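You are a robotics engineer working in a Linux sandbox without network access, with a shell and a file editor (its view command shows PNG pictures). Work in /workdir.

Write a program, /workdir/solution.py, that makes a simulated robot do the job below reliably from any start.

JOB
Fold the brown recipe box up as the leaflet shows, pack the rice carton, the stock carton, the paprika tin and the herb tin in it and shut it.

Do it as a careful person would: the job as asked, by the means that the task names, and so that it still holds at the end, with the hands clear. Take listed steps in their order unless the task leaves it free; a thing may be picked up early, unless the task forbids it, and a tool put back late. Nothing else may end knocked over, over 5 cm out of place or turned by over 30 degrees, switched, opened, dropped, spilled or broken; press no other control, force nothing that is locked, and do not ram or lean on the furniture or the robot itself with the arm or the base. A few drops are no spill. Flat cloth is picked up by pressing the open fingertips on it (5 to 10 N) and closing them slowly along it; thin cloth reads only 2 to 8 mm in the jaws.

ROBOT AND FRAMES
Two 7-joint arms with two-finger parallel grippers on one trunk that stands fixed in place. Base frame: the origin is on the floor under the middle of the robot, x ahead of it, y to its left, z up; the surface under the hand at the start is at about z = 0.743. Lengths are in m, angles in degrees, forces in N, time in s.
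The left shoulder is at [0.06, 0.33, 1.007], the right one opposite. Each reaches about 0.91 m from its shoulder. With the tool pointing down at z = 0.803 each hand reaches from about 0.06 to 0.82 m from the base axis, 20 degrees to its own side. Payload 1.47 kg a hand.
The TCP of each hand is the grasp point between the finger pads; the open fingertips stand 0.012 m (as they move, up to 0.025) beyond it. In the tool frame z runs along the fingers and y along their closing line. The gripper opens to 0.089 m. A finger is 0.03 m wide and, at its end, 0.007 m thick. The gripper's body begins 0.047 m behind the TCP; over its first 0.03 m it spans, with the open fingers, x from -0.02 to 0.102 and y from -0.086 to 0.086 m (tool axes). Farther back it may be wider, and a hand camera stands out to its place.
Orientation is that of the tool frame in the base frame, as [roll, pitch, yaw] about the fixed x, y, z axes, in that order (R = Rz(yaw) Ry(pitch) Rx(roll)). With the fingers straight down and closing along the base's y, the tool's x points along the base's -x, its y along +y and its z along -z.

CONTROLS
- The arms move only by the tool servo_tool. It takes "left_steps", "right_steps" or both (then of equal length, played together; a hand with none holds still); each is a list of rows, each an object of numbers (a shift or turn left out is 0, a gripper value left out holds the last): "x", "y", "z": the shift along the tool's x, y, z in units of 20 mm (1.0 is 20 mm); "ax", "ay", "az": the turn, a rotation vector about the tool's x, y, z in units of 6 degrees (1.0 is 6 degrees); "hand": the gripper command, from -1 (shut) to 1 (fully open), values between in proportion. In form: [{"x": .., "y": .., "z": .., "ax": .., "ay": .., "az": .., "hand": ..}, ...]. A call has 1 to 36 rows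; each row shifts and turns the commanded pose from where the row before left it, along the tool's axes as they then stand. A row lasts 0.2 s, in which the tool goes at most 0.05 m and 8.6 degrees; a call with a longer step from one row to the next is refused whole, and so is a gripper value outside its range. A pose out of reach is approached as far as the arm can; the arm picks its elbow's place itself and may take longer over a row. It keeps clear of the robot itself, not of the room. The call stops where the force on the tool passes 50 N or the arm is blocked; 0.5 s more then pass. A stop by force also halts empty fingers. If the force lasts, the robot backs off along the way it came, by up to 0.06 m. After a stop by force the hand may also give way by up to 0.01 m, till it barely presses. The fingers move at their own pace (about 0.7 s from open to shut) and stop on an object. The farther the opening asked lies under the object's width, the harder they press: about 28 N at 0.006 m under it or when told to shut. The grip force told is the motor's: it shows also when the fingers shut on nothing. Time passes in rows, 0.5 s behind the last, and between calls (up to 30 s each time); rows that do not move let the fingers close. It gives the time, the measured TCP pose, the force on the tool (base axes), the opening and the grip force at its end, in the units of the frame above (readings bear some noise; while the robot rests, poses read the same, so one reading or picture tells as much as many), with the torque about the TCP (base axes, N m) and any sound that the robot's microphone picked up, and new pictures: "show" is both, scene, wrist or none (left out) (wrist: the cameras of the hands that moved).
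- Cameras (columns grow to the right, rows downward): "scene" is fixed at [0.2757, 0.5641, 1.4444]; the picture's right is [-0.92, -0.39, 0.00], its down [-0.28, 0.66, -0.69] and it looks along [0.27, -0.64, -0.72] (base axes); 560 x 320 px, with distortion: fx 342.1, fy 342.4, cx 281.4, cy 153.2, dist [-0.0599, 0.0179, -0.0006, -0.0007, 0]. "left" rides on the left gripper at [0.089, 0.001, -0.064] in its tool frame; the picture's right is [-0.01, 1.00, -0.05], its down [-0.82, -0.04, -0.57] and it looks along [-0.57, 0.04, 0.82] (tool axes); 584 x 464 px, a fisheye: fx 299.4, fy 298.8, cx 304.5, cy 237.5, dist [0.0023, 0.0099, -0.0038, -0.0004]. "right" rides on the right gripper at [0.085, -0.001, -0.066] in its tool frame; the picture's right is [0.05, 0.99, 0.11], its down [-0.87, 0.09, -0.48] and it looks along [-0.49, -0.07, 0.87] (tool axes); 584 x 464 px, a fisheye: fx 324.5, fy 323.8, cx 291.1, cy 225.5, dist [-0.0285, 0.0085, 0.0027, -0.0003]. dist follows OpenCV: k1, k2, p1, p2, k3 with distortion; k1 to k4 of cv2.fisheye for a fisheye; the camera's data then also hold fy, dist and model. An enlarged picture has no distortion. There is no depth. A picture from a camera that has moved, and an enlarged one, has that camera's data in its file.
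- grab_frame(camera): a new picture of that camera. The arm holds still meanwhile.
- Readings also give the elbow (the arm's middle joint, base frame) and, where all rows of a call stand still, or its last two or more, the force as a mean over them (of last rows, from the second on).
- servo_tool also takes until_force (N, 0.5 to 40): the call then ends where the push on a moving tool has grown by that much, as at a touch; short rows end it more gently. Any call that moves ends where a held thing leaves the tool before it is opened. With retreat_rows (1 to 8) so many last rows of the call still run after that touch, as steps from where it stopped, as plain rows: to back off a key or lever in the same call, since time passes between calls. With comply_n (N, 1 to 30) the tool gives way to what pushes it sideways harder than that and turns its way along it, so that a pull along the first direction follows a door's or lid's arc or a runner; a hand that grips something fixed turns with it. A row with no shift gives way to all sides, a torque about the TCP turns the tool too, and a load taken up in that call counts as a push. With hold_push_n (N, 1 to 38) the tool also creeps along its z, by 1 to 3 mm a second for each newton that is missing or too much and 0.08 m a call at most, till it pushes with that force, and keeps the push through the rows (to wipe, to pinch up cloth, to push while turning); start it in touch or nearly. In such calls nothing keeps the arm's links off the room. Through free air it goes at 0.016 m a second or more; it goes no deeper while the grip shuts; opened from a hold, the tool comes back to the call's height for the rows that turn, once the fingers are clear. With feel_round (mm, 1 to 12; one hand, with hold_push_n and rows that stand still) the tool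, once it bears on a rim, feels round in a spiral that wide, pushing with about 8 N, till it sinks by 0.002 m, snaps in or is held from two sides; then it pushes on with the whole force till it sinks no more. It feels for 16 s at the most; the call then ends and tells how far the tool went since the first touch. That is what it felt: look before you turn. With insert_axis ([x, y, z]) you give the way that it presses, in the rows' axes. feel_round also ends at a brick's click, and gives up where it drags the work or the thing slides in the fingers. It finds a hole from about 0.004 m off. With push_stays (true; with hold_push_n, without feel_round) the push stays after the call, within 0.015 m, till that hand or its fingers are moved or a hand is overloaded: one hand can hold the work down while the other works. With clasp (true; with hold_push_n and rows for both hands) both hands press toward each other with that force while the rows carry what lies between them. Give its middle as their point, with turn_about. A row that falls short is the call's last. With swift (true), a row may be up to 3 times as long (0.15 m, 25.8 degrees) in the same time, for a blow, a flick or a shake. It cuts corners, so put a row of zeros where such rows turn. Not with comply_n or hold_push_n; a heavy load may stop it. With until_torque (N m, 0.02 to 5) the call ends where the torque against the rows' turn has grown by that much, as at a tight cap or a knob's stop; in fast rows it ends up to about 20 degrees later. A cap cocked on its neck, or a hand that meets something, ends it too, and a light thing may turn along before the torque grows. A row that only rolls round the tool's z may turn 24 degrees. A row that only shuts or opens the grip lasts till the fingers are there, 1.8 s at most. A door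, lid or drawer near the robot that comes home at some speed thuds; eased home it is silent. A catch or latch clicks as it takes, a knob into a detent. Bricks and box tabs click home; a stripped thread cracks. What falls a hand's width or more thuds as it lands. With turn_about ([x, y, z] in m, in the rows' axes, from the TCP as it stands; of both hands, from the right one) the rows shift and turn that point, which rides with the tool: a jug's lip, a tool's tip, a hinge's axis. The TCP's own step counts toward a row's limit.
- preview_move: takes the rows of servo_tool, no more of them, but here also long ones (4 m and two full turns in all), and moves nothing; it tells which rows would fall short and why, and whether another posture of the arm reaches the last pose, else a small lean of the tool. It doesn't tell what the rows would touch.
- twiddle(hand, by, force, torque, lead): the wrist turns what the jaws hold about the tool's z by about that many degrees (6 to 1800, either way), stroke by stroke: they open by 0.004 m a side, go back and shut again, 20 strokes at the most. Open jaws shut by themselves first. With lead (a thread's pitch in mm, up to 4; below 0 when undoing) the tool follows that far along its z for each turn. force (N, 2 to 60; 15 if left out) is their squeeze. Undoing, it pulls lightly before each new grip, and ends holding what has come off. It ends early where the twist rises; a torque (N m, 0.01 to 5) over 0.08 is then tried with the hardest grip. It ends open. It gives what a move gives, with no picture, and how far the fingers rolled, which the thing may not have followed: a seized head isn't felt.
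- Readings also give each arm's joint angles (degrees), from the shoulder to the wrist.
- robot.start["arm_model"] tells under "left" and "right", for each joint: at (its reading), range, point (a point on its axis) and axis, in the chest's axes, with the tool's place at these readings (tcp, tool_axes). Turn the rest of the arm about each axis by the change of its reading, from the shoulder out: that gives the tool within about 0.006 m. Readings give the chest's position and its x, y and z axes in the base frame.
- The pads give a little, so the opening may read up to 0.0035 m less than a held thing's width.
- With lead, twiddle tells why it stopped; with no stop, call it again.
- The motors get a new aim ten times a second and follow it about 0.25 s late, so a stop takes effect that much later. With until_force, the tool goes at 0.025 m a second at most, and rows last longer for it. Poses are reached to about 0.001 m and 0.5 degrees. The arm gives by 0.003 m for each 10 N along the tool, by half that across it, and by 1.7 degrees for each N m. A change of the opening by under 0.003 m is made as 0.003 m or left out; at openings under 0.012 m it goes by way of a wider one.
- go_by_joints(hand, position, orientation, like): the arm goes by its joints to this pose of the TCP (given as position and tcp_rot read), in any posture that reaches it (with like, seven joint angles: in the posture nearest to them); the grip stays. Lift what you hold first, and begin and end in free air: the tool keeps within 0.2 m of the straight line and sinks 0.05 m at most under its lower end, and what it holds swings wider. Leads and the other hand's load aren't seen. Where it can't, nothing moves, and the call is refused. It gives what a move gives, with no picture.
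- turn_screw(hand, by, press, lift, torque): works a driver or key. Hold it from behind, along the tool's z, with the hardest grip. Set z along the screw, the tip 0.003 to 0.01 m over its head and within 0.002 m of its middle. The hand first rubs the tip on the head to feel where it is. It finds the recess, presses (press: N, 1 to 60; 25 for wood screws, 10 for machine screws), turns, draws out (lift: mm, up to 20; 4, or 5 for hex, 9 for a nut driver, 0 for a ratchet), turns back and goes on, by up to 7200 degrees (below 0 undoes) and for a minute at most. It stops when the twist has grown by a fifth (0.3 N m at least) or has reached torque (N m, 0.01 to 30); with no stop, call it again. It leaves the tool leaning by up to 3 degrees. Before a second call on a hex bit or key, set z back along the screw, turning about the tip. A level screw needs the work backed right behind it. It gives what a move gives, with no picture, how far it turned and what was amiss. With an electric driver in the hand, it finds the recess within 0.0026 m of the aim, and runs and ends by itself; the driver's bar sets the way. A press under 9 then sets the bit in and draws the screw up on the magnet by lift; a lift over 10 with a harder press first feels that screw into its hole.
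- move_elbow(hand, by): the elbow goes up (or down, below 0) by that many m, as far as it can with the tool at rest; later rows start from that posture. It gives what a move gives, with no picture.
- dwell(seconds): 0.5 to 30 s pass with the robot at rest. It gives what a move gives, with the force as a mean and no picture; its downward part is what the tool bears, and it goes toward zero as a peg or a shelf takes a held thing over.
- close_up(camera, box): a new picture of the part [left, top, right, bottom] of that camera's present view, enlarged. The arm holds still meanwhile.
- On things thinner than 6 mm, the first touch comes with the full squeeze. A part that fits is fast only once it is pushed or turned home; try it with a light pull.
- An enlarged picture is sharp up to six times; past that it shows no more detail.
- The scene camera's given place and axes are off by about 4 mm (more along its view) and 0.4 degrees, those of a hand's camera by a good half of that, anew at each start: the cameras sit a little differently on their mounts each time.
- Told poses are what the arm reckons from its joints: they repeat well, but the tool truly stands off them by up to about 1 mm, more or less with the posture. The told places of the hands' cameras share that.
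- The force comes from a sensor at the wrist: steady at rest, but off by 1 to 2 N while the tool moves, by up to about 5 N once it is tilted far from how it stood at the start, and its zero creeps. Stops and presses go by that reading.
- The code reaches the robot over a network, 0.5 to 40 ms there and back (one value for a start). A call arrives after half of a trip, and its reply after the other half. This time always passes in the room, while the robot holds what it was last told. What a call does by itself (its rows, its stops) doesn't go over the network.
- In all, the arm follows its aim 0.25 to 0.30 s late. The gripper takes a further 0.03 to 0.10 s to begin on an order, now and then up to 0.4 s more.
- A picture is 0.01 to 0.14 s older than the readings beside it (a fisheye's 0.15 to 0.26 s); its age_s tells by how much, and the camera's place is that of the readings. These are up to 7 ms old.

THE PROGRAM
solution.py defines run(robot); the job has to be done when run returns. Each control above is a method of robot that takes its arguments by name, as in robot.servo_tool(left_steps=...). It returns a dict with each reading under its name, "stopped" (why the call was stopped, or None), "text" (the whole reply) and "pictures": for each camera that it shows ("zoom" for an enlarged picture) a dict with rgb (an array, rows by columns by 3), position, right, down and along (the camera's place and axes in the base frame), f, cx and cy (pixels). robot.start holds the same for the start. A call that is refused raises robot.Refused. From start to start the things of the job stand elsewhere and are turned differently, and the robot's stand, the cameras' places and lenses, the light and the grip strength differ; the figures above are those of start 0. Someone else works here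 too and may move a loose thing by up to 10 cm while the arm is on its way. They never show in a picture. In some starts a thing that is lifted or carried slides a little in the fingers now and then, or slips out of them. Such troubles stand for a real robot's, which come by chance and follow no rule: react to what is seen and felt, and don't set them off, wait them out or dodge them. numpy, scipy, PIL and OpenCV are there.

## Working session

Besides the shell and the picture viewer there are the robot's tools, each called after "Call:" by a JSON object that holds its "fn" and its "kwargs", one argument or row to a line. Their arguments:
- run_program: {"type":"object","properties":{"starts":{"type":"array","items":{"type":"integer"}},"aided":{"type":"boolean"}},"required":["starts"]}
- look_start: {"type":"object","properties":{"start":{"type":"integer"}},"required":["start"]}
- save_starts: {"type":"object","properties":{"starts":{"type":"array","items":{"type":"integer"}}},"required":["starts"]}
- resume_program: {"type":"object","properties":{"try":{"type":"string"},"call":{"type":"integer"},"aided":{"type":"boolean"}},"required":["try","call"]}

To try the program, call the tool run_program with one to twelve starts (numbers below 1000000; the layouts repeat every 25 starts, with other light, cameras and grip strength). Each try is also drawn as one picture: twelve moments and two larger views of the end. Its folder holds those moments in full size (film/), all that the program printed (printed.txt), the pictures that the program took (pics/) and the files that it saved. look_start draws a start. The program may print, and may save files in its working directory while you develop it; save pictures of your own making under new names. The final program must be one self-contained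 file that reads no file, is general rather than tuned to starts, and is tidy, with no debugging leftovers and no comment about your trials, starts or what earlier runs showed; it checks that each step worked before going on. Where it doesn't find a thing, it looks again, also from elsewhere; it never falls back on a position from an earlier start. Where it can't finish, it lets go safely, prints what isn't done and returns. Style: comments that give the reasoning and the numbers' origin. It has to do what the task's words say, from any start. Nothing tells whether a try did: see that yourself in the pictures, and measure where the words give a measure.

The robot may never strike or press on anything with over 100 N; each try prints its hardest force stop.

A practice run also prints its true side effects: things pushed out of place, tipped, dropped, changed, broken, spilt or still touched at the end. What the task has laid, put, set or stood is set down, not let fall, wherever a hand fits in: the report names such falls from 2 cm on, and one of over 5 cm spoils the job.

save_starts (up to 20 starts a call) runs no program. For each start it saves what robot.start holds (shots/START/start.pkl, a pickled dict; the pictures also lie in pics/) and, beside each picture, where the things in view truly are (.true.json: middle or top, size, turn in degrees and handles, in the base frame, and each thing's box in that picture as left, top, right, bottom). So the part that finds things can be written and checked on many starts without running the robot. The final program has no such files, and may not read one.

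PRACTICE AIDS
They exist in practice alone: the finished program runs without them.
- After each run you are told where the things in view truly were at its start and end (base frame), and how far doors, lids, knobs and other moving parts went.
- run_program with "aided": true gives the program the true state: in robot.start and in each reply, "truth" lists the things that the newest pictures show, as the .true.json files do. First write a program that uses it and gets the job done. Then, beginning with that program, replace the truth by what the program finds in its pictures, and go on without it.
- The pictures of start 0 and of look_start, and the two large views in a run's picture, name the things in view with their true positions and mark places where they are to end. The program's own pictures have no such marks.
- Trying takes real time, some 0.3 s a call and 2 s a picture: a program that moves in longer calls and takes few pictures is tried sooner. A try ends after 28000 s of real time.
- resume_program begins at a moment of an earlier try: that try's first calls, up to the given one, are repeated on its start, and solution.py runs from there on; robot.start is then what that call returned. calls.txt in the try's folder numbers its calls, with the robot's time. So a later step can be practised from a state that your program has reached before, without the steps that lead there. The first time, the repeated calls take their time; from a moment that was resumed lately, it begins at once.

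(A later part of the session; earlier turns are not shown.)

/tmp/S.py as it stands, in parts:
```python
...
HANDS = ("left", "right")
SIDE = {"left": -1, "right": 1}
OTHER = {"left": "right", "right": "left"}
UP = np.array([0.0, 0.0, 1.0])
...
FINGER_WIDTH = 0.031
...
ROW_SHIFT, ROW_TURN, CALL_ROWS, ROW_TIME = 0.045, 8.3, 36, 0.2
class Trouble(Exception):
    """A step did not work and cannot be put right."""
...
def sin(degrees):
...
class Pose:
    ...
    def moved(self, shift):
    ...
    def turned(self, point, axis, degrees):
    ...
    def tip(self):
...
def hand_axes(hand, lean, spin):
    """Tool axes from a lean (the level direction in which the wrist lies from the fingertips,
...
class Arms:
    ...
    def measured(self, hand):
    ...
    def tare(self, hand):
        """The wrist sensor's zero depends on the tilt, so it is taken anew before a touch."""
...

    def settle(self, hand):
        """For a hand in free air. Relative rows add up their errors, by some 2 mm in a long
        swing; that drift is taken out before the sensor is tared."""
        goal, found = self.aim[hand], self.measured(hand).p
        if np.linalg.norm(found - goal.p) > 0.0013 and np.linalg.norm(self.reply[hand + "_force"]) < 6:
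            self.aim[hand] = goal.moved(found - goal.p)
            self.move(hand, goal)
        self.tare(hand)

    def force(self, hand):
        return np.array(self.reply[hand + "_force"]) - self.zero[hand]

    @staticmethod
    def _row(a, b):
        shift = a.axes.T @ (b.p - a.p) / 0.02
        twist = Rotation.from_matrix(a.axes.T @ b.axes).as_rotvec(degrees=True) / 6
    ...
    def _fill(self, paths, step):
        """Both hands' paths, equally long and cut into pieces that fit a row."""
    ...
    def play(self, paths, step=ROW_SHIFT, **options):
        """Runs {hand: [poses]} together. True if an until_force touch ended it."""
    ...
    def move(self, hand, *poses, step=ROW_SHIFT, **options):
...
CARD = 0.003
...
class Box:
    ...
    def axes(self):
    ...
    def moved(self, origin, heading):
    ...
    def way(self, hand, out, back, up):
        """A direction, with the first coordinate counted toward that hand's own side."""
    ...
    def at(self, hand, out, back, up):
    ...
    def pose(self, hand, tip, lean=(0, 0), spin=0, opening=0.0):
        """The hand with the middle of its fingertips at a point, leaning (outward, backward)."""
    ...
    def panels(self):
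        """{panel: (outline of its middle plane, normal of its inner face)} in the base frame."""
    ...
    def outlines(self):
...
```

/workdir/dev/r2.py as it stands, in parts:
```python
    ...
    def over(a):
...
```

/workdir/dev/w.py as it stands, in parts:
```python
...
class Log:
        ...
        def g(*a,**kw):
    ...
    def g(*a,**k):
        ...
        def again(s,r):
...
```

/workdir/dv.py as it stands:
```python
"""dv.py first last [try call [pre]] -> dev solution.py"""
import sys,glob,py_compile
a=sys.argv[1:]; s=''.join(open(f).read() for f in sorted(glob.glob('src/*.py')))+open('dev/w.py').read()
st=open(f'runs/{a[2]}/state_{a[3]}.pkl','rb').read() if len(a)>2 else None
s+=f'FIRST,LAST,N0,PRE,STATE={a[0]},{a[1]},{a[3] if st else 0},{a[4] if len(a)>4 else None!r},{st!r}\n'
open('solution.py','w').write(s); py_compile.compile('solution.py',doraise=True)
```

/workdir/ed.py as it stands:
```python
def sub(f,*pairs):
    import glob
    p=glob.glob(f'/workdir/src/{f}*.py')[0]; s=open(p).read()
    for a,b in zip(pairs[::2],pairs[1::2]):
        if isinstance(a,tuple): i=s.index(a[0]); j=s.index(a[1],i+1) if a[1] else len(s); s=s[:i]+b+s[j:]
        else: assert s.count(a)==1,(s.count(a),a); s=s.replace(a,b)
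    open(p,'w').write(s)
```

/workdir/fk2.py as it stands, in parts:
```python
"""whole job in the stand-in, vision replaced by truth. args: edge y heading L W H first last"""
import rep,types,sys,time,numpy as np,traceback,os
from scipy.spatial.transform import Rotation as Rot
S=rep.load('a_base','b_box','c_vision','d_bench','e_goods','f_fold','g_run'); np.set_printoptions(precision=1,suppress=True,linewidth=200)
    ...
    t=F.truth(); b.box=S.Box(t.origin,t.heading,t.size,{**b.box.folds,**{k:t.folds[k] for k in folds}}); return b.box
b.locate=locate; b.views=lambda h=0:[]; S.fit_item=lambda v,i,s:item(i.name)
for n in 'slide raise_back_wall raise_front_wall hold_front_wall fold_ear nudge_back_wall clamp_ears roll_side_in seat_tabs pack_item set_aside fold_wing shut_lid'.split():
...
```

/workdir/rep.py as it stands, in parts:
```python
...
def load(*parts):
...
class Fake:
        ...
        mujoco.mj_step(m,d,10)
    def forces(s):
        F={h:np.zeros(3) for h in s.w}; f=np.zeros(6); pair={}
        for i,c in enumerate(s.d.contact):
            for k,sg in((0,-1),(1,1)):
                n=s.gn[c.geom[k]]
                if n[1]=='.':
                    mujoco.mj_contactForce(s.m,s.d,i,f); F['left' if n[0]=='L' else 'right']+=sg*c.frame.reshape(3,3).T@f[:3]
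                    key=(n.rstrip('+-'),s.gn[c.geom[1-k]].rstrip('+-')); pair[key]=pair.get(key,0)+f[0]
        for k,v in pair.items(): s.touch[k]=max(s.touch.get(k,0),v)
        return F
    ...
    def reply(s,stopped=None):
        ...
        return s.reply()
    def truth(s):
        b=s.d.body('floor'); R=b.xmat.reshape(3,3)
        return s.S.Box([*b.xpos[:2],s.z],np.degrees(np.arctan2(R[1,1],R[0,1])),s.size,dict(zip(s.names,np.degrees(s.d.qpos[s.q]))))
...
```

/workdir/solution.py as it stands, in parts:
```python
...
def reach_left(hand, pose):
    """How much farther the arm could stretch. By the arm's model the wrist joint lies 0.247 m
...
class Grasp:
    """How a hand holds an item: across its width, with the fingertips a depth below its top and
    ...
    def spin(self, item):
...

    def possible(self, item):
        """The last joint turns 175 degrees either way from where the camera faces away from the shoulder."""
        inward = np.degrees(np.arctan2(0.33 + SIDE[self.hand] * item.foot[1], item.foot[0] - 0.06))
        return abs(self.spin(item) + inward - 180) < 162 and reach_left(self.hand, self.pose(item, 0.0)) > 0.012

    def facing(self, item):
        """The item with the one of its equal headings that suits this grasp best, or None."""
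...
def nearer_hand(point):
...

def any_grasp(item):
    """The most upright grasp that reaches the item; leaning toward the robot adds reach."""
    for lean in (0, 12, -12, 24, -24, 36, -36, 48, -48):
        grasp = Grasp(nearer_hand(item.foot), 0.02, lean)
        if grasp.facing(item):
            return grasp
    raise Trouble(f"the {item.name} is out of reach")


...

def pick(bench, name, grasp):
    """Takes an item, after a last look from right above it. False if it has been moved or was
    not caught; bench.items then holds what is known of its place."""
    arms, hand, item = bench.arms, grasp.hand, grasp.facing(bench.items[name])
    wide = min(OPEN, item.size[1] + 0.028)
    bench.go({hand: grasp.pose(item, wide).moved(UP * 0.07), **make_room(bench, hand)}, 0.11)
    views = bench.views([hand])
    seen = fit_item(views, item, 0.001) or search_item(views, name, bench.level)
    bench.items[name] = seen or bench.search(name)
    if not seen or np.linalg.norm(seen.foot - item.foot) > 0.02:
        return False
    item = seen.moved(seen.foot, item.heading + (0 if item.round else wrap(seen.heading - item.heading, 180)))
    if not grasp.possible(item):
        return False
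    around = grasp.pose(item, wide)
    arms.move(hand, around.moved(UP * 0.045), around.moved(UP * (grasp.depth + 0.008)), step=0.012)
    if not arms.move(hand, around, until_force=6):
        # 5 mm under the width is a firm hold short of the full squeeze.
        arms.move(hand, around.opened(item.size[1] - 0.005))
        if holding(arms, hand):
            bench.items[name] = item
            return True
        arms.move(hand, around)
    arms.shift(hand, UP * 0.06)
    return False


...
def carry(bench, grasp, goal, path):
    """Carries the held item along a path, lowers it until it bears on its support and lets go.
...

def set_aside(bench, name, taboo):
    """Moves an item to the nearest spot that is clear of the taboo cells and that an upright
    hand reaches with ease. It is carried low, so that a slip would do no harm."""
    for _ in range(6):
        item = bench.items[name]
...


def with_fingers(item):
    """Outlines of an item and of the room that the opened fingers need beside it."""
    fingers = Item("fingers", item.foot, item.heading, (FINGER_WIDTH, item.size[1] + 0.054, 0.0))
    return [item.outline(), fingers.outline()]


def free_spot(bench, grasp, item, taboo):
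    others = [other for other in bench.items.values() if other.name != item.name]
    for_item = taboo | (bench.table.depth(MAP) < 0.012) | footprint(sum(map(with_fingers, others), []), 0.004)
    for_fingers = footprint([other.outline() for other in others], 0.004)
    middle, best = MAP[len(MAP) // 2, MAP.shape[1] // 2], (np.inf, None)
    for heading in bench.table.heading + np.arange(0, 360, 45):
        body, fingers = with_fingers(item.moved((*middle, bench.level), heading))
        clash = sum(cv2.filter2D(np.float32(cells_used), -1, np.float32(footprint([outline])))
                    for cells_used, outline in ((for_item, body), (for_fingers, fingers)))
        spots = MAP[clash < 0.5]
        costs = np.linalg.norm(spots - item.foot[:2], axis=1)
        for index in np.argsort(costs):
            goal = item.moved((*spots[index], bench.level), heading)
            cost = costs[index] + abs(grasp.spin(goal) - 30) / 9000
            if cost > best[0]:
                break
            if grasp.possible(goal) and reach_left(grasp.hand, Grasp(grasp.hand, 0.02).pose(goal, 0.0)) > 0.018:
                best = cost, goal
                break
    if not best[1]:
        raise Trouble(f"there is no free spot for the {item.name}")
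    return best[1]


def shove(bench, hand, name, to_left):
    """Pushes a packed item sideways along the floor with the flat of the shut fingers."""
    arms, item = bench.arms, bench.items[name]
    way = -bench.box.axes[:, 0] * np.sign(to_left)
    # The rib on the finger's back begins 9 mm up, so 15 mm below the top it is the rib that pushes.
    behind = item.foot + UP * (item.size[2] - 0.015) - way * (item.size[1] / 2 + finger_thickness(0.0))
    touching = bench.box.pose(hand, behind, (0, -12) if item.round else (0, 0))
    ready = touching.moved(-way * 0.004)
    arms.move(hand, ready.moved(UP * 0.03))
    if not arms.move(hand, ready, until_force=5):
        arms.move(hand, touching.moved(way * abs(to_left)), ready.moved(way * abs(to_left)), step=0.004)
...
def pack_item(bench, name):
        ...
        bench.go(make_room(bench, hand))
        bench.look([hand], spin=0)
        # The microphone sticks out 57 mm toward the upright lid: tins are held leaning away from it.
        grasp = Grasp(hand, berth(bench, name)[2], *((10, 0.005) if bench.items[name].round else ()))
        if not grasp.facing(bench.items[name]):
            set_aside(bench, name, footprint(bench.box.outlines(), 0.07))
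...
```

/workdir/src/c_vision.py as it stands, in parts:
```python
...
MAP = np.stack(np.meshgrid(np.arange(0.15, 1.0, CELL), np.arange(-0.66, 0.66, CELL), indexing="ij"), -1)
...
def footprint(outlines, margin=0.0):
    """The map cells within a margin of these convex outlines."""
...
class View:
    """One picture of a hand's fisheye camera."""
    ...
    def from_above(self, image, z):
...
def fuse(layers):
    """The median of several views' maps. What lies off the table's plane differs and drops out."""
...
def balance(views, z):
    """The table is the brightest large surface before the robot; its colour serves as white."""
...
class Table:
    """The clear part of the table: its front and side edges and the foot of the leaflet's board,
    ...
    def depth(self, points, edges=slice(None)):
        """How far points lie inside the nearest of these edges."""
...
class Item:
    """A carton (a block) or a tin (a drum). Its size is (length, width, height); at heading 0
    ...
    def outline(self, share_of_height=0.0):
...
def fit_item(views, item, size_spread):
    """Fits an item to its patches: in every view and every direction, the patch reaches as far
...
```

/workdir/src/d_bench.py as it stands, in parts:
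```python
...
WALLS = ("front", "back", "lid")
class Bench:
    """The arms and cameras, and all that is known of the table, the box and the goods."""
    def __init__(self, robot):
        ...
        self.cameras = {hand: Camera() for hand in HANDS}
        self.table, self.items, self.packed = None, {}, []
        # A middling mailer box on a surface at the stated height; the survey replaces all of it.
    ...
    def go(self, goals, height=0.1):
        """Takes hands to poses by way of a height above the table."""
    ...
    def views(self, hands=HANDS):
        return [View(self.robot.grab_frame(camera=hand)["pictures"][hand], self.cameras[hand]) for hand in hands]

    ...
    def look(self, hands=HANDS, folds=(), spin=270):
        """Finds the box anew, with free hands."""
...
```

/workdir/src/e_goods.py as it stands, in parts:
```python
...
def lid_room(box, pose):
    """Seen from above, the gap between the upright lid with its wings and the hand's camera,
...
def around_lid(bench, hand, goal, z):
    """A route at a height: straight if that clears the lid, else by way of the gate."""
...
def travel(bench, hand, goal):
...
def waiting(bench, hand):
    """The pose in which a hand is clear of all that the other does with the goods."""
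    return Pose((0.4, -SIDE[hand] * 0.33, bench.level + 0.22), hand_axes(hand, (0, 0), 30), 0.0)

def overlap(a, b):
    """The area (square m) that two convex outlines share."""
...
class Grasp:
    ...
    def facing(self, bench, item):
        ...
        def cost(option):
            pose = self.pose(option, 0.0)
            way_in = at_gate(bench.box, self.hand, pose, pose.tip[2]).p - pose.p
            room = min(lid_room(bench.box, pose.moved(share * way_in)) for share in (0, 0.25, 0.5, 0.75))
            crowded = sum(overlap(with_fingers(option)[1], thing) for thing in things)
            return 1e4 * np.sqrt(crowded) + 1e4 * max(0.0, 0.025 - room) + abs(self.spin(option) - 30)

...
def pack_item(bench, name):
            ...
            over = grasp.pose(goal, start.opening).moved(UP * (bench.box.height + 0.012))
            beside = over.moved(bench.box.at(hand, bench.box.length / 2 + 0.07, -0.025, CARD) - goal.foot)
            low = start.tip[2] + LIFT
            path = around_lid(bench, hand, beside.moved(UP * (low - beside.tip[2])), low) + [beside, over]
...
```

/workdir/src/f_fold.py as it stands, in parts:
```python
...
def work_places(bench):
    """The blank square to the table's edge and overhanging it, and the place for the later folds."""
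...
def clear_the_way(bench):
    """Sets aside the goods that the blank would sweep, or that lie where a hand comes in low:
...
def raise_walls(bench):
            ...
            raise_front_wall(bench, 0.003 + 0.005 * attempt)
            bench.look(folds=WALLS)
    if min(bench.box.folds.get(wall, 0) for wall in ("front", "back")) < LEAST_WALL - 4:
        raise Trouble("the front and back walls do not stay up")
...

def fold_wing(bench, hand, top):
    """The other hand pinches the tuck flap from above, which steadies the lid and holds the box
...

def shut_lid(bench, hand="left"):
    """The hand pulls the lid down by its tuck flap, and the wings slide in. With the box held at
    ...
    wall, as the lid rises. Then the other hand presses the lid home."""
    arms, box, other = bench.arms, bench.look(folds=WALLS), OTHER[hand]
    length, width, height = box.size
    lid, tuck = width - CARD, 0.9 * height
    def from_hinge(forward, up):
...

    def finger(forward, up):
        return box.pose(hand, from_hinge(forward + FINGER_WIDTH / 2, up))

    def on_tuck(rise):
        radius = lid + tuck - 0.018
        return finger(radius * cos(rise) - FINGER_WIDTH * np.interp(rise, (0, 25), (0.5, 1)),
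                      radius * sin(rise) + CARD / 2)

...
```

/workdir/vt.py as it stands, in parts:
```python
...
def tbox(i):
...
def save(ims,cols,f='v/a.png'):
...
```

```bash
cd /workdir && python - <<'E'
import os; os.chdir('/workdir')
from ed import sub
s=open('rep.py').read()
s=s.replace("    def truth(s):","""    def move_elbow(s,hand,by):
        a=s.arm[hand]; p,R,_,_=a.fk(a.q); j7=a.q[6]; a.q=np.radians([20,-15,-5,130,-2,62,0]); a.q[6]=j7; a.go(p,R,n=10); print('  elbow',hand); return s.reply()
    def truth(s):""",1); open('rep.py','w').write(s)
sub('a_',('    def settle','    def force'),'''    def settle(self, hand):
        """For a hand in free air. The elbow wanders over many moves, which uses up the last
        joint's range; with an upright hand the fifth joint shows how far. Relative rows add up
        their errors, by some 2 mm in a long swing. Both are put right, and the sensor is tared."""
        goal = self.aim[hand]
        if goal.axes[2, 2] < -0.99 and abs(self.reply[hand + "_joint angles"][4]) > 22:
            with contextlib.suppress(self.robot.Refused):
                self.reply = self.robot.move_elbow(hand=hand, by=0.2)
        drift = self.measured(hand).p - goal.p
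        if np.linalg.norm(drift) > 0.0013 and np.linalg.norm(self.reply[hand + "_force"]) < 6:
            self.aim[hand] = goal.moved(drift)
            self.move(hand, goal)
        self.tare(hand)

''','import re\n','import contextlib\nimport re\n')
sub('e_','< 162 and','< 155 and',
'''            beside = over.moved(bench.box.at(hand, bench.box.length / 2 + 0.07, -0.025, CARD) - goal.foot)
''','''            beside = over.turned(over.p, UP, -SIDE[hand] * 25).moved(
                bench.box.at(hand, bench.box.length / 2 + 0.07, -0.025, CARD) - goal.foot)
''','''                bench.look([hand], spin=0)
''','''                bench.look([hand], spin=0)
                for other in bench.packed:
                    fit_item(bench.latest, bench.items[other], 0.001)
''','pose.tip[2]).p - pose.p','pose.tip[2]).p - pose.p','abs(self.spin(option) - 30)','abs(self.spin(option) - 45)','abs(grasp.spin(goal) - 30)','abs(grasp.spin(goal) - 45)','hand_axes(hand, (0, 0), 30), 0.0)','hand_axes(hand, (0, 0), 45), 0.0)')
sub('d_','''        return [View(self.robot.grab_frame(camera=hand)["pictures"][hand], self.cameras[hand]) for hand in hands]''',
'''        self.latest = [View(self.robot.grab_frame(camera=hand)["pictures"][hand], self.cameras[hand]) for hand in hands]
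        return self.latest''','self.table, self.items, self.packed = None, {}, []','self.table, self.items, self.packed, self.latest = None, {}, [], []')
sub('f_','''        bench.look(folds=WALLS)
        fold_wing(bench, hand, 171)''','''        bench.look(folds=WALLS + WINGS)
        fold_wing(bench, hand, 171)''','''def fold_wing(bench''','''WINGS = ("left wing", "right wing")


def fold_wing(bench''','def shut_lid(bench, hand="left"):','def shut_lid(bench):',
'''    arms, box, other = bench.arms, bench.look(folds=WALLS), OTHER[hand]
''','''    arms, box = bench.arms, bench.look(folds=WALLS + WINGS)
    hand, other = HANDS if box.origin[1] > 0 else HANDS[::-1]
''','''    def finger(forward, up):
        return box.pose(hand, from_hinge(forward + FINGER_WIDTH / 2, up))''','''    def finger(forward, up, lean=0):
        return box.pose(hand, from_hinge(forward + FINGER_WIDTH / 2, up), (0, -lean))''',
'''radius * sin(rise) + CARD / 2)''','''radius * sin(rise) + CARD / 2, np.interp(rise, (60, 95), (0, 18)))''',
'''    def on_tuck(rise):
''','''    def on_tuck(rise):
        # The top of the upright lid is only within reach of a hand that leans toward the robot.
''')
E
sed -i 's/^b.locate=locate; b.views=lambda h=0:\[\]/b.locate=locate; b.views=lambda h=0:[]/' fk2.py
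(python fk2.py .30 .04 6 196 126 57 1 7 | cut -c1-250 > /tmp/o1 &  python fk2.py .425 -.04 -6 226 146 67 1 7 | cut -c1-250 > /tmp/o2; wait); for f in /tmp/o1 /tmp/o2; do sed -n '/nudge/,$p' $f | sed -E 's/ (lo|lt|li|lfe|lbe|ro|rt|ri|rfe|rbe)=(8[5-9]|9[0-4])//g'; done
```

```text
[nudge_back_wall] t=215 [478.9  49.9] 6.8 tilt0 front=76 back=79 lfe=81 lbe=81 rfe=82 rbe=78
    touch R.pad/front:50.0 L.pad/lbe:49.1 | near 
[clamp_ears] t=235 [478.5  49.7] 6.7 tilt0 front=84 back=83 rfe=82 rbe=78
    touch L.pad/lfe:29.9 L.pad/lbe:27.5 L.pad/floor:15.4 L.pad/lo:5.0 | near L.link/lfe:2 L.link/lbe:2
[roll_side_in] t=260 [477.2  49.9] 6.3 tilt0 front=84 back=84
    touch L.pad/floor:18.4 L.pad/lfe:29.5 L.pad/lbe:38.5 L.pad/lo:6.7 R.pad/ri:24.8 R.pad/ro:24.8 | near right/J.7:2 L.link/lfe:2 L.link/lbe:2 R.link/ri:2 R.link/rt:3 R.link/ro:2 R.link/rfe:5
[roll_side_in] t=284 [476.3  49.3] 6.7 tilt0 front=85 back=85
    touch L.pad/floor:10.3 L.pad/lfe:26.7 L.pad/lbe:31.9 L.pad/lo:24.2 R.pad/ro:26.5 R.pad/ri:25.8 L.pad/li:24.0 | near right/J.7:-1 L.link/lfe:2 L.link/lbe:2 L.link/lo:2 L.link/lt:3 L.link/li:2 R.link/rfe:5 R.link/ro:2 R.link/rt:3 R.link/ri:2
[seat_tabs] t=289 [476.   49.1] 6.7 tilt0 front=85 back=85
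    touch L.pad/lo:24.2 L.pad/li:24.1 R.pad/ro:24.7 R.pad/ri:29.1 L.pad/lt:40.4 | near right/J.7:1 L.link/lt:3 L.link/li:2 L.link/lo:2 R.link/rfe:5 R.link/ro:2 R.link/rt:3 R.link/ri:2
  elbow right
[seat_tabs] t=294 [475.   49.3] 6.7 tilt0 front=85 back=85
    touch R.pad/ro:24.1 R.pad/ri:23.9 R.pad/rt:34.7 | near right/J.7:1 R.link/rfe:5 R.link/rt:3 R.link/ri:2
  elbow left
[pack_item] t=335 [475.1  49.2] 6.6 tilt0 front=85 back=85
    touch L.cam/R.cam:6.6 R.cam/L.cam:6.6 R.pad/sc:48.0 | near R.link/rt:4 L.cam/R.cam:-0 R.link/ri:4
[pack_item] t=365 [ 458.6 -150.1] 20.8 tilt0 front=85 back=85
    touch L.pad/pt:48.0 L.cam/lw:0.6 L.kn/lw:0.9 L.body/lw:1.5 | near L.body/lw:-0 L.cam/lw:-0 L.link/lw:0 L.kn/lw:-0
[pack_item] t=705 [ 462.5 -150.2] 18.7 tilt0 front=85 back=85
    touch R.pad/ht:49.8 | near right/J.7:-22

  File "/workdir/fk2.py", line 28, in <module>
    for _,f in S.STEPS[first:last+1]: getattr(S,f.__name__)(b)
                                      ~~~~~~~~~~~~~~~~~~~~~^^^
  File "/tmp/S.py", line 1115, in pack
    pack_item(bench, name)
    ~~~~~~~~~^^^^^^^^^^^^^
  File "/workdir/fk2.py", line 21, in g
    try: return f(*a,**k)
                ~^^^^^^^^
  File "/tmp/S.py", line 1110, in pack_item
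    raise Trouble(f"the {name} could not be packed")
S.Trouble: the herb tin could not be packed

[array([-373.,  335.,   -0.]), array([47.,  6.,  3.]), array([-168.,  106.,    0.]), array([ 97., 260.,   0.])]
[nudge_back_wall] t=285 [531.  -40.7] -4.9 tilt0 front=76 back=78 lfe=80 lbe=82 rw=10 rfe=80 rbe=79
    touch R.pad/front:48.0 L.pad/lbe:49.7 | near L.link/lbe:2
[clamp_ears] t=305 [530.7 -40.7] -4.9 tilt0 front=84 back=83 rw=10 rfe=80 rbe=79
    touch L.pad/lfe:30.7 L.pad/lbe:35.0 L.pad/floor:16.0 L.pad/lo:3.6 | near L.link/lfe:2 L.link/lbe:2
[roll_side_in] t=330 [530.5 -40.3] -4.8 tilt0 front=85 back=85 rw=10
    touch L.pad/floor:16.4 L.pad/lfe:33.5 L.pad/lbe:35.0 L.pad/lo:7.3 R.pad/ri:28.9 R.pad/ro:23.7 | near L.link/lfe:2 L.link/lbe:2 R.link/ri:2 R.link/rt:3 R.link/ro:2 R.link/rfe:5
[roll_side_in] t=354 [531.  -40.7] -5.0 tilt0 front=85 back=85 rw=10
    touch L.pad/floor:10.1 L.pad/lfe:21.8 L.pad/lbe:28.3 L.pad/lo:24.8 R.pad/ro:26.8 R.pad/ri:27.1 L.pad/li:26.7 | near right/J.7:9 L.link/lfe:2 L.link/lbe:2 L.link/lo:2 L.link/lt:3 L.link/li:2 R.link/rfe:5 R.link/ro:2 R.link/rt:4 R.link/ri:2
[seat_tabs] t=358 [530.9 -40.9] -5.1 tilt0 front=85 back=85 rw=10
    touch L.pad/lo:26.1 L.pad/li:26.7 R.pad/ro:28.0 R.pad/ri:27.8 L.pad/lt:34.1 | near L.link/lfe:5 L.link/lo:2 L.link/lt:4 L.link/li:2 R.link/rfe:5 R.link/ro:2 R.link/ri:2
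[seat_tabs] t=363 [530.5 -40.7] -5.0 tilt0 front=85 back=85 rw=10
    touch R.pad/ro:24.1 R.pad/ri:24.4 R.pad/rt:33.8 | near R.link/rfe:5 R.link/ro:2
  elbow left
[pack_item] t=407 [530.6 -40.8] -5.1 tilt0 front=85 back=85 rw=10
    touch L.cam/R.cam:2.0 R.cam/L.cam:2.0 R.pad/sc:48.0 | near R.link/rt:5 R.link/ri:5 L.cam/R.cam:-0
[pack_item] t=448 [531.  -40.9] -5.3 tilt0 front=85 back=85 rw=10
    touch L.pad/rc:6.2 | near left/REACH:-1
File "/workdir/fk2.py", line 28, in <module>
    for _,f in S.STEPS[first:last+1]: getattr(S,f.__name__)(b)
                                      ~~~~~~~~~~~~~~~~~~~~~^^^
  File "/tmp/S.py", line 1115, in pack
    pack_item(bench, name)
    ~~~~~~~~~^^^^^^^^^^^^^
  File "/workdir/fk2.py", line 21, in g
    try: return f(*a,**k)
                ~^^^^^^^^
  File "/tmp/S.py", line 1110, in pack_item
    raise Trouble(f"the {name} could not be packed")
S.Trouble: the paprika tin could not be packed

[array([-324.,  130.,    0.]), array([66.,  2.,  3.]), array([-262.,  175.,    0.]), array([200., 229.,  -0.])]
```

```bash
cd /workdir && python - <<'E'
import os; os.chdir('/workdir')
from ed import sub
sub('e_',('def at_gate','def travel'),'''def around_lid(bench, hand, goal, z):
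    """A route at a height: straight if that clears the lid, else out to a lane beside the box,
    where the hand has room to turn, along it and in again."""
    route, box = bench.arms.route, bench.box
    if min(lid_room(box, pose) for pose in route(hand, goal, z)) > 0.015:
        return route(hand, goal, z)
    out, lane = box.way(hand, 1, 0, 0), box.at(hand, box.length / 2 + box.height + 0.115, 0, 0)
    first, last = (pose.moved(out * max(0.0, (lane - pose.tip) @ out) + UP * max(0.0, z - pose.tip[2]))
                   for pose in (bench.arms.aim[hand], goal))
    return route(hand, first, z) + route(hand, last, z, first) + route(hand, goal, z, last)


''',('    def facing','def nearer_hand'),'''    def facing(self, bench, item):
        """The item with that of its equal headings which needs least turning and leaves room
        for the fingers and beside the lid. None if there is no such heading."""
        things = [other.outline() for other in bench.items.values() if other.name != item.name]
        things += bench.box.outlines()[:1]
        headings = np.arange(0, 360, 15) if item.round else item.heading + np.array([0, 180])
        options = [option for option in (item.moved(item.foot, heading) for heading in headings)
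                   if self.possible(option) and lid_room(bench.box, self.pose(option, 0.0)) > 0.01
                   and not any(overlap(with_fingers(option)[1], thing) for thing in things)]
        return min(options, key=lambda option: abs(self.spin(option) - 45), default=None)


''','item.size[1] + 0.028','item.size[1] + 0.02','item.size[1] + 0.054','item.size[1] + 0.046',
'''    raise Trouble(f"the {item.name} is out of reach")''','''    return None''',
'''        grasp = any_grasp(bench, item)
        goal = free_spot(bench, grasp, item, taboo)
''','''        grasp = any_grasp(bench, item)
        if not grasp:
            # It is hemmed in, so its nearest neighbour goes first.
            item = min((other for other in bench.items.values() if other.name not in (name, *bench.packed)),
                       key=lambda other: np.linalg.norm(other.foot - bench.items[name].foot), default=item)
            grasp = any_grasp(bench, item)
        if not grasp:
            raise Trouble(f"no hand can get at the {name}")
        goal = free_spot(bench, grasp, item, taboo)
''','''        if pick(bench, name, grasp):
            start = bench.arms.aim[grasp.hand]''','''        if pick(bench, item.name, grasp):
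            start = bench.arms.aim[grasp.hand]''','start.tip[2] + LIFT)):','start.tip[2] + LIFT)) and item.name == name:',
'footprint(sum(map(with_fingers, others), []), 0.004)','footprint(sum(map(with_fingers, others), []), 0.01)','footprint([other.outline() for other in others], 0.004)','footprint([other.outline() for other in others], 0.01)')
sub('d_','''        """Takes hands to poses by way of a height above the table."""
        self.arms.play({hand: self.arms.route(hand, goal, self.level + height) for hand, goal in goals.items()})
''','''        """Takes hands to poses by way of a height above the table. They take turns if their
        cameras, which stand 0.1 m out from the fingers, would meet."""
        routes = {hand: self.arms.route(hand, goal, self.level + height) for hand, goal in goals.items()}
        left, right = ([pose.p + 0.1 * pose.axes[:, 0] for pose in poses] for poses in self.arms.fill(routes).values())
        apart = np.linalg.norm(np.subtract(left, right), axis=1).min() > 0.06
        for turn_of in [routes] if apart else [{hand: routes[hand]} for hand in routes]:
            self.arms.play(turn_of)
''')
sub('a_','def _fill(self, paths, step):','def fill(self, paths, step=ROW_SHIFT):','self._fill(','self.fill(')
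E
cat > f2.sh <<'E'
#!/bin/bash
# f2.sh first last [pattern]
(python fk2.py .30 .04 6 196 126 57 $1 $2 > /tmp/o1 &  python fk2.py .425 -.04 -6 226 146 67 $1 $2 > /tmp/o2; wait); for f in /tmp/o1 /tmp/o2; do sed -n "/${3:-.}/,\$p" $f | sed -E 's/ (lo|lt|li|lfe|lbe|ro|rt|ri|rfe|rbe)=(8[5-9]|9[0-4])//g; s/ [LR].link\/[a-z]+:[2-5]//g' | cut -c1-220; done
E
chmod +x f2.sh; ./f2.sh 1 7 pack_item
```

```text
[pack_item] t=342 [475.1  49.2] 6.6 tilt0 front=85 back=85
    touch R.pad/sc:48.0 | near
[pack_item] t=370 [475.5  49.1] 6.4 tilt0 front=85 back=85
    touch L.pad/pt:48.0 | near 
[pack_item] t=396 [475.8  49. ] 6.2 tilt0 front=85 back=85
    touch R.pad/ht:48.0 | near 
[pack_item] t=422 [476.2  48.8] 6.1 tilt0 front=85 back=85
    touch L.pad/rc:48.0 | near
  elbow left
  elbow right
[fold_wing] t=455 [473.2  48.3] 6.6 tilt0 front=85 back=85 rw=85
    touch L.pad/tuck:68.8 R.pad/rw:4.8 R.pad/lid:3.4 | near
[fold_wing] t=485 [472.2  48. ] 7.0 tilt0 front=85 back=85 lw=85 rw=85
    touch R.pad/tuck:70.2 L.pad/lw:6.0 L.pad/lid:2.7 | near
[shut_lid] t=505 [468.3  48.4] 8.7 tilt0 front=85 back=91 lid=32 tuck=31 lw=85 rw=85
    touch R.pad/rt:10.9 L.pad/tuck:6.1 R.pad/rw:1.0 | near 
Traceback (most recent call last):
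  File "/workdir/fk2.py", line 28, in <module>
    for _,f in S.STEPS[first:last+1]: getattr(S,f.__name__)(b)
                                      ~~~~~~~~~~~~~~~~~~~~~^^^
  File "/workdir/fk2.py", line 21, in g
    try: return f(*a,**k)
                ~^^^^^^^^
  File "/tmp/S.py", line 1597, in shut_lid
    raise Trouble("a wing of the lid has landed on a side wall")
S.Trouble: a wing of the lid has landed on a side wall

[array([-44.,   9.,   3.]), array([57., 10.,  3.]), array([11., 36.,  3.]), array([ 11., -19.,   3.])]
```

```bash
cd /workdir && tail -12 /tmp/o2 | cut -c1-200; python - <<'E'
import os; os.chdir('/workdir')
import rep,vt,tr,numpy as np,types
S=rep.load('a_base','b_box','c_vision','d_bench','e_goods','f_fold'); vt.S=S
import cv2
ims=[]
for i in range(25):
    T=tr.truth(i); b=S.Bench.__new__(S.Bench); b.box=vt.tbox(i); b.packed=[]
    b.items={n:S.Item(n,(*T[n]['centre'][:2],b.level),T[n]['yaw']+90,np.array(T[n]['size'])[[1,0,2]]) for n in S.PRINTS if n in T}
    V,C=vt.views([f'/workdir/shots/{i}/pics/000_{h}.png' for h in S.HANDS]); S.balance(V,b.level)
    b.table=S.Table(V,b.level,S.footprint(b.box.outlines(),.008)|S.footprint([x.outline() for x in b.items.values()],.025)); msg=[]
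    def sa(b,name,taboo):
        it=b.items[name]; g=S.any_grasp(b,it)
        if not g: msg.append(name+' NO GRASP'); return
        try: goal=S.free_spot(b,g,it,taboo)
        except S.Trouble: msg.append(name+' NO SPOT'); return
        msg.append(f'{name[:4]} {np.linalg.norm(goal.foot-it.foot)*1000:.0f}/{g.lean}'); b.items[name]=goal
    S.set_aside=sa; S.clear_the_way(b)
    b.box=S.work_places(b)[1]; b.box.folds={k:90 for k in b.box.panels() if k in('front','back') or k.split()[-1] in('ear','outer','top','inner')}
    for n in ("stock carton", "paprika tin", "herb tin", "rice carton"):
        if n in b.items:
            it=b.items[n]; g=S.Grasp(S.nearer_hand(b,it),.015,*((10,.005) if it.round else ()))
            if not g.facing(b,it): msg.append('| re-park'); sa(b,n,S.footprint(b.box.outlines(),.07)); msg.append(str(bool(g.facing(b,b.items[n]))))
            del b.items[n]
    print(i,*msg)
E
```

```text
    set_aside(bench, name, footprint(outlines, 0.012))
    ~~~~~~~~~^^^^^^^^^^^^^^^^^^^^^^^^^^^^^^^^^^^^^^^^^
  File "/workdir/fk2.py", line 21, in g
    try: return f(*a,**k)
                ~^^^^^^^^
  File "/tmp/S.py", line 1004, in set_aside
    goal = free_spot(bench, grasp, item, taboo)
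  File "/tmp/S.py", line 1040, in free_spot
    raise Trouble(f"there is no free spot for the {item.name}")
S.Trouble: there is no free spot for the paprika tin

[array([-271.,  194.,   -0.]), array([305.,  26.,  -0.]), array([-152.,  216.,    3.]), array([236., 119.,  -0.])]
0 rice 256/0 stoc 14/0 papr 46/0
1 rice 205/0 stoc 56/0
2 rice 166/0 papr 42/0
3 rice 175/0 stoc 18/0 papr 91/0
4 stoc 174/0 herb 15/0
5 rice 53/0 stoc 286/0
6 papr 51/0
7 stoc 101/0
8 rice 46/0 stoc 11/0
9 rice 88/0 | re-park herb 86/24 True
10 rice 38/0 stoc 71/0
11 rice 28/0 stoc 89/0
12 rice 109/0 papr 52/0 herb 50/0
13 rice carton NO SPOT
14 stoc 93/0
15 rice 121/0 stoc 73/0 herb 15/0
16 papr 36/0 herb 181/0
17 stoc 66/0 papr 28/0
18 rice 109/0 stoc 14/0
19 rice 30/0 herb 60/0
20 rice 27/0 stoc 18/0
21 rice 57/0
22 herb 136/0
23 rice 128/0 stoc 60/0
24 stoc 94/0
```

```bash
cd /workdir && cat > pk.py <<'E'
import rep,vt,tr,numpy as np,sys,cv2
S=rep.load('a_base','b_box','c_vision','d_bench','e_goods','f_fold'); vt.S=S
ims=[]
for i in map(int,sys.argv[1:]):
    T=tr.truth(i); b=S.Bench.__new__(S.Bench); b.box=vt.tbox(i); b.packed=[]
    b.items={n:S.Item(n,(*T[n]['centre'][:2],b.level),T[n]['yaw']+90,np.array(T[n]['size'])[[1,0,2]]) for n in S.PRINTS if n in T}
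    V,C=vt.views([f'/workdir/shots/{i}/pics/000_{h}.png' for h in S.HANDS]); S.balance(V,b.level)
    b.table=S.Table(V,b.level,S.footprint(b.box.outlines(),.008)|S.footprint([x.outline() for x in b.items.values()],.025)); tb=[]
    S.set_aside=lambda b,n,t:tb.append(t); S.clear_the_way(b)
    im=np.nan_to_num(S.fuse([v.from_above(v.rgb,b.level) for v in V])); im[tb[0]]*=(1,.7,.7); im[b.table.depth(S.MAP)<0]*=.5
    r=np.minimum(*[np.hypot(S.MAP[...,0]-.06,S.MAP[...,1]-y) for y in(.33,-.33)]); im[abs(r-.695)<.002]=(0,0,255); im[abs(r-.82)<.002]=(0,255,255)
    ims.append(im.astype(np.uint8)[::-1,::-1])
vt.save(ims,3)
E
python pk.py 13 5 0 9 1 3
```

```text
(no output)
```

View /workdir/v/a.png

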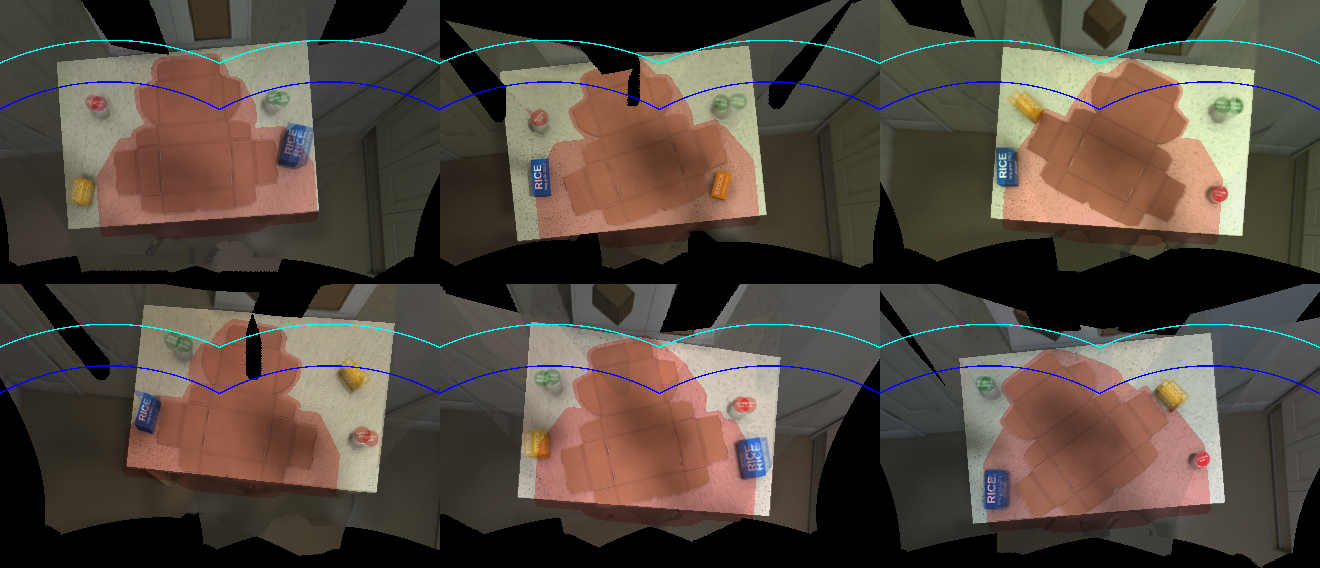

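```bash
cd /workdir && python - <<'E'
import os; os.chdir('/workdir')
from ed import sub
sub('e_',('def any_grasp','def pick'),'',('def set_aside','def shove'),'''def with_fingers(item):
    """Outlines of an item and of the room that the opened fingers need beside it."""
    fingers = Item("fingers", item.foot, item.heading, (FINGER_WIDTH, item.size[1] + 0.046, 0.0))
    return [item.outline(), fingers.outline()]


def free_spot(bench, grasp, item, taboo):
    """The nearest place for an item that is clear of the taboo cells, the table's edges and the
    other goods. One that an upright hand does not reach counts as far, for it has to be fetched."""
    others = [other for other in bench.items.values() if other.name != item.name]
    for_item = taboo | (bench.table.depth(MAP) < 0.012) | footprint(sum(map(with_fingers, others), []), 0.01)
    for_fingers = footprint([other.outline() for other in others], 0.01)
    middle, best = MAP[len(MAP) // 2, MAP.shape[1] // 2], (np.inf, None)
    for heading in bench.table.heading + np.arange(0, 360, 45):
        body, fingers = with_fingers(item.moved((*middle, bench.level), heading))
        clash = sum(cv2.filter2D(np.float32(cells_used), -1, np.float32(footprint([outline])))
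                    for cells_used, outline in ((for_item, body), (for_fingers, fingers)))
        spots = MAP[::2, ::2][clash[::2, ::2] < 0.5]
        distances = np.linalg.norm(spots - item.foot[:2], axis=1)
        for index in np.argsort(distances):
            goal = item.moved((*spots[index], bench.level), heading)
            cost = distances[index] + abs(grasp.spin(goal) - 45) / 9000
            if cost > best[0]:
                break
            if grasp.possible(bench, goal):
                cost += reach_left(grasp.hand, Grasp(grasp.hand, grasp.depth).pose(goal, 0.0)) < 0.018
                best = min(best, (cost, goal), key=lambda option: option[0])
    return best[1]


def parking(bench, name, taboo):
    """The most upright grasp that takes an item to a free spot, and that spot; leaning toward
    the robot adds reach. If the item is hemmed in, a neighbour goes first."""
    loose = [item for item in bench.items.values() if item.name not in bench.packed]
    for item in sorted(loose, key=lambda other: np.linalg.norm(other.foot - bench.items[name].foot)):
        for lean in (0, 12, -12, 24, -24, 36, -36, 48, -48):
            grasp = Grasp(nearer_hand(bench, item), 0.02, lean)
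            goal = grasp.facing(bench, item) and free_spot(bench, grasp, item, taboo)
            if goal:
                return grasp, goal
    raise Trouble(f"no hand can get the {name} to a free spot")


def set_aside(bench, name, taboo):
    for _ in range(6):
        grasp, goal = parking(bench, name, taboo)
        travel(bench, OTHER[grasp.hand], waiting(bench, OTHER[grasp.hand]))
        if pick(bench, goal.name, grasp):
            start = bench.arms.aim[grasp.hand]
            path = around_lid(bench, grasp.hand, grasp.pose(goal, start.opening).moved(UP * 0.02), start.tip[2] + LIFT)
            if carry(bench, grasp, goal, path) and goal.name == name:
                return
    raise Trouble(f"the {name} could not be moved aside")


''',('    def possible','    def facing'),'''    def possible(self, bench, item):
        """In reach and clear of the lid. The last joint turns 175 degrees either way from where
        the camera faces away from the shoulder; 20 of them are left for the elbow's wandering."""
        inward = np.degrees(np.arctan2(0.33 + SIDE[self.hand] * item.foot[1], item.foot[0] - 0.06))
        pose = self.pose(item, 0.0)
        return (abs(self.spin(item) + inward - 180) < 155 and reach_left(self.hand, pose) > 0.012
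                and lid_room(bench.box, pose) > 0.01)

''','''if self.possible(option) and lid_room(bench.box, self.pose(option, 0.0)) > 0.01
                   and not''','if self.possible(bench, option) and not','grasp.possible(item)','grasp.possible(bench, item)','for the fingers and beside the lid. None','for the fingers. None')
E
python dv.py 0 7
```

```text
(no output)
```

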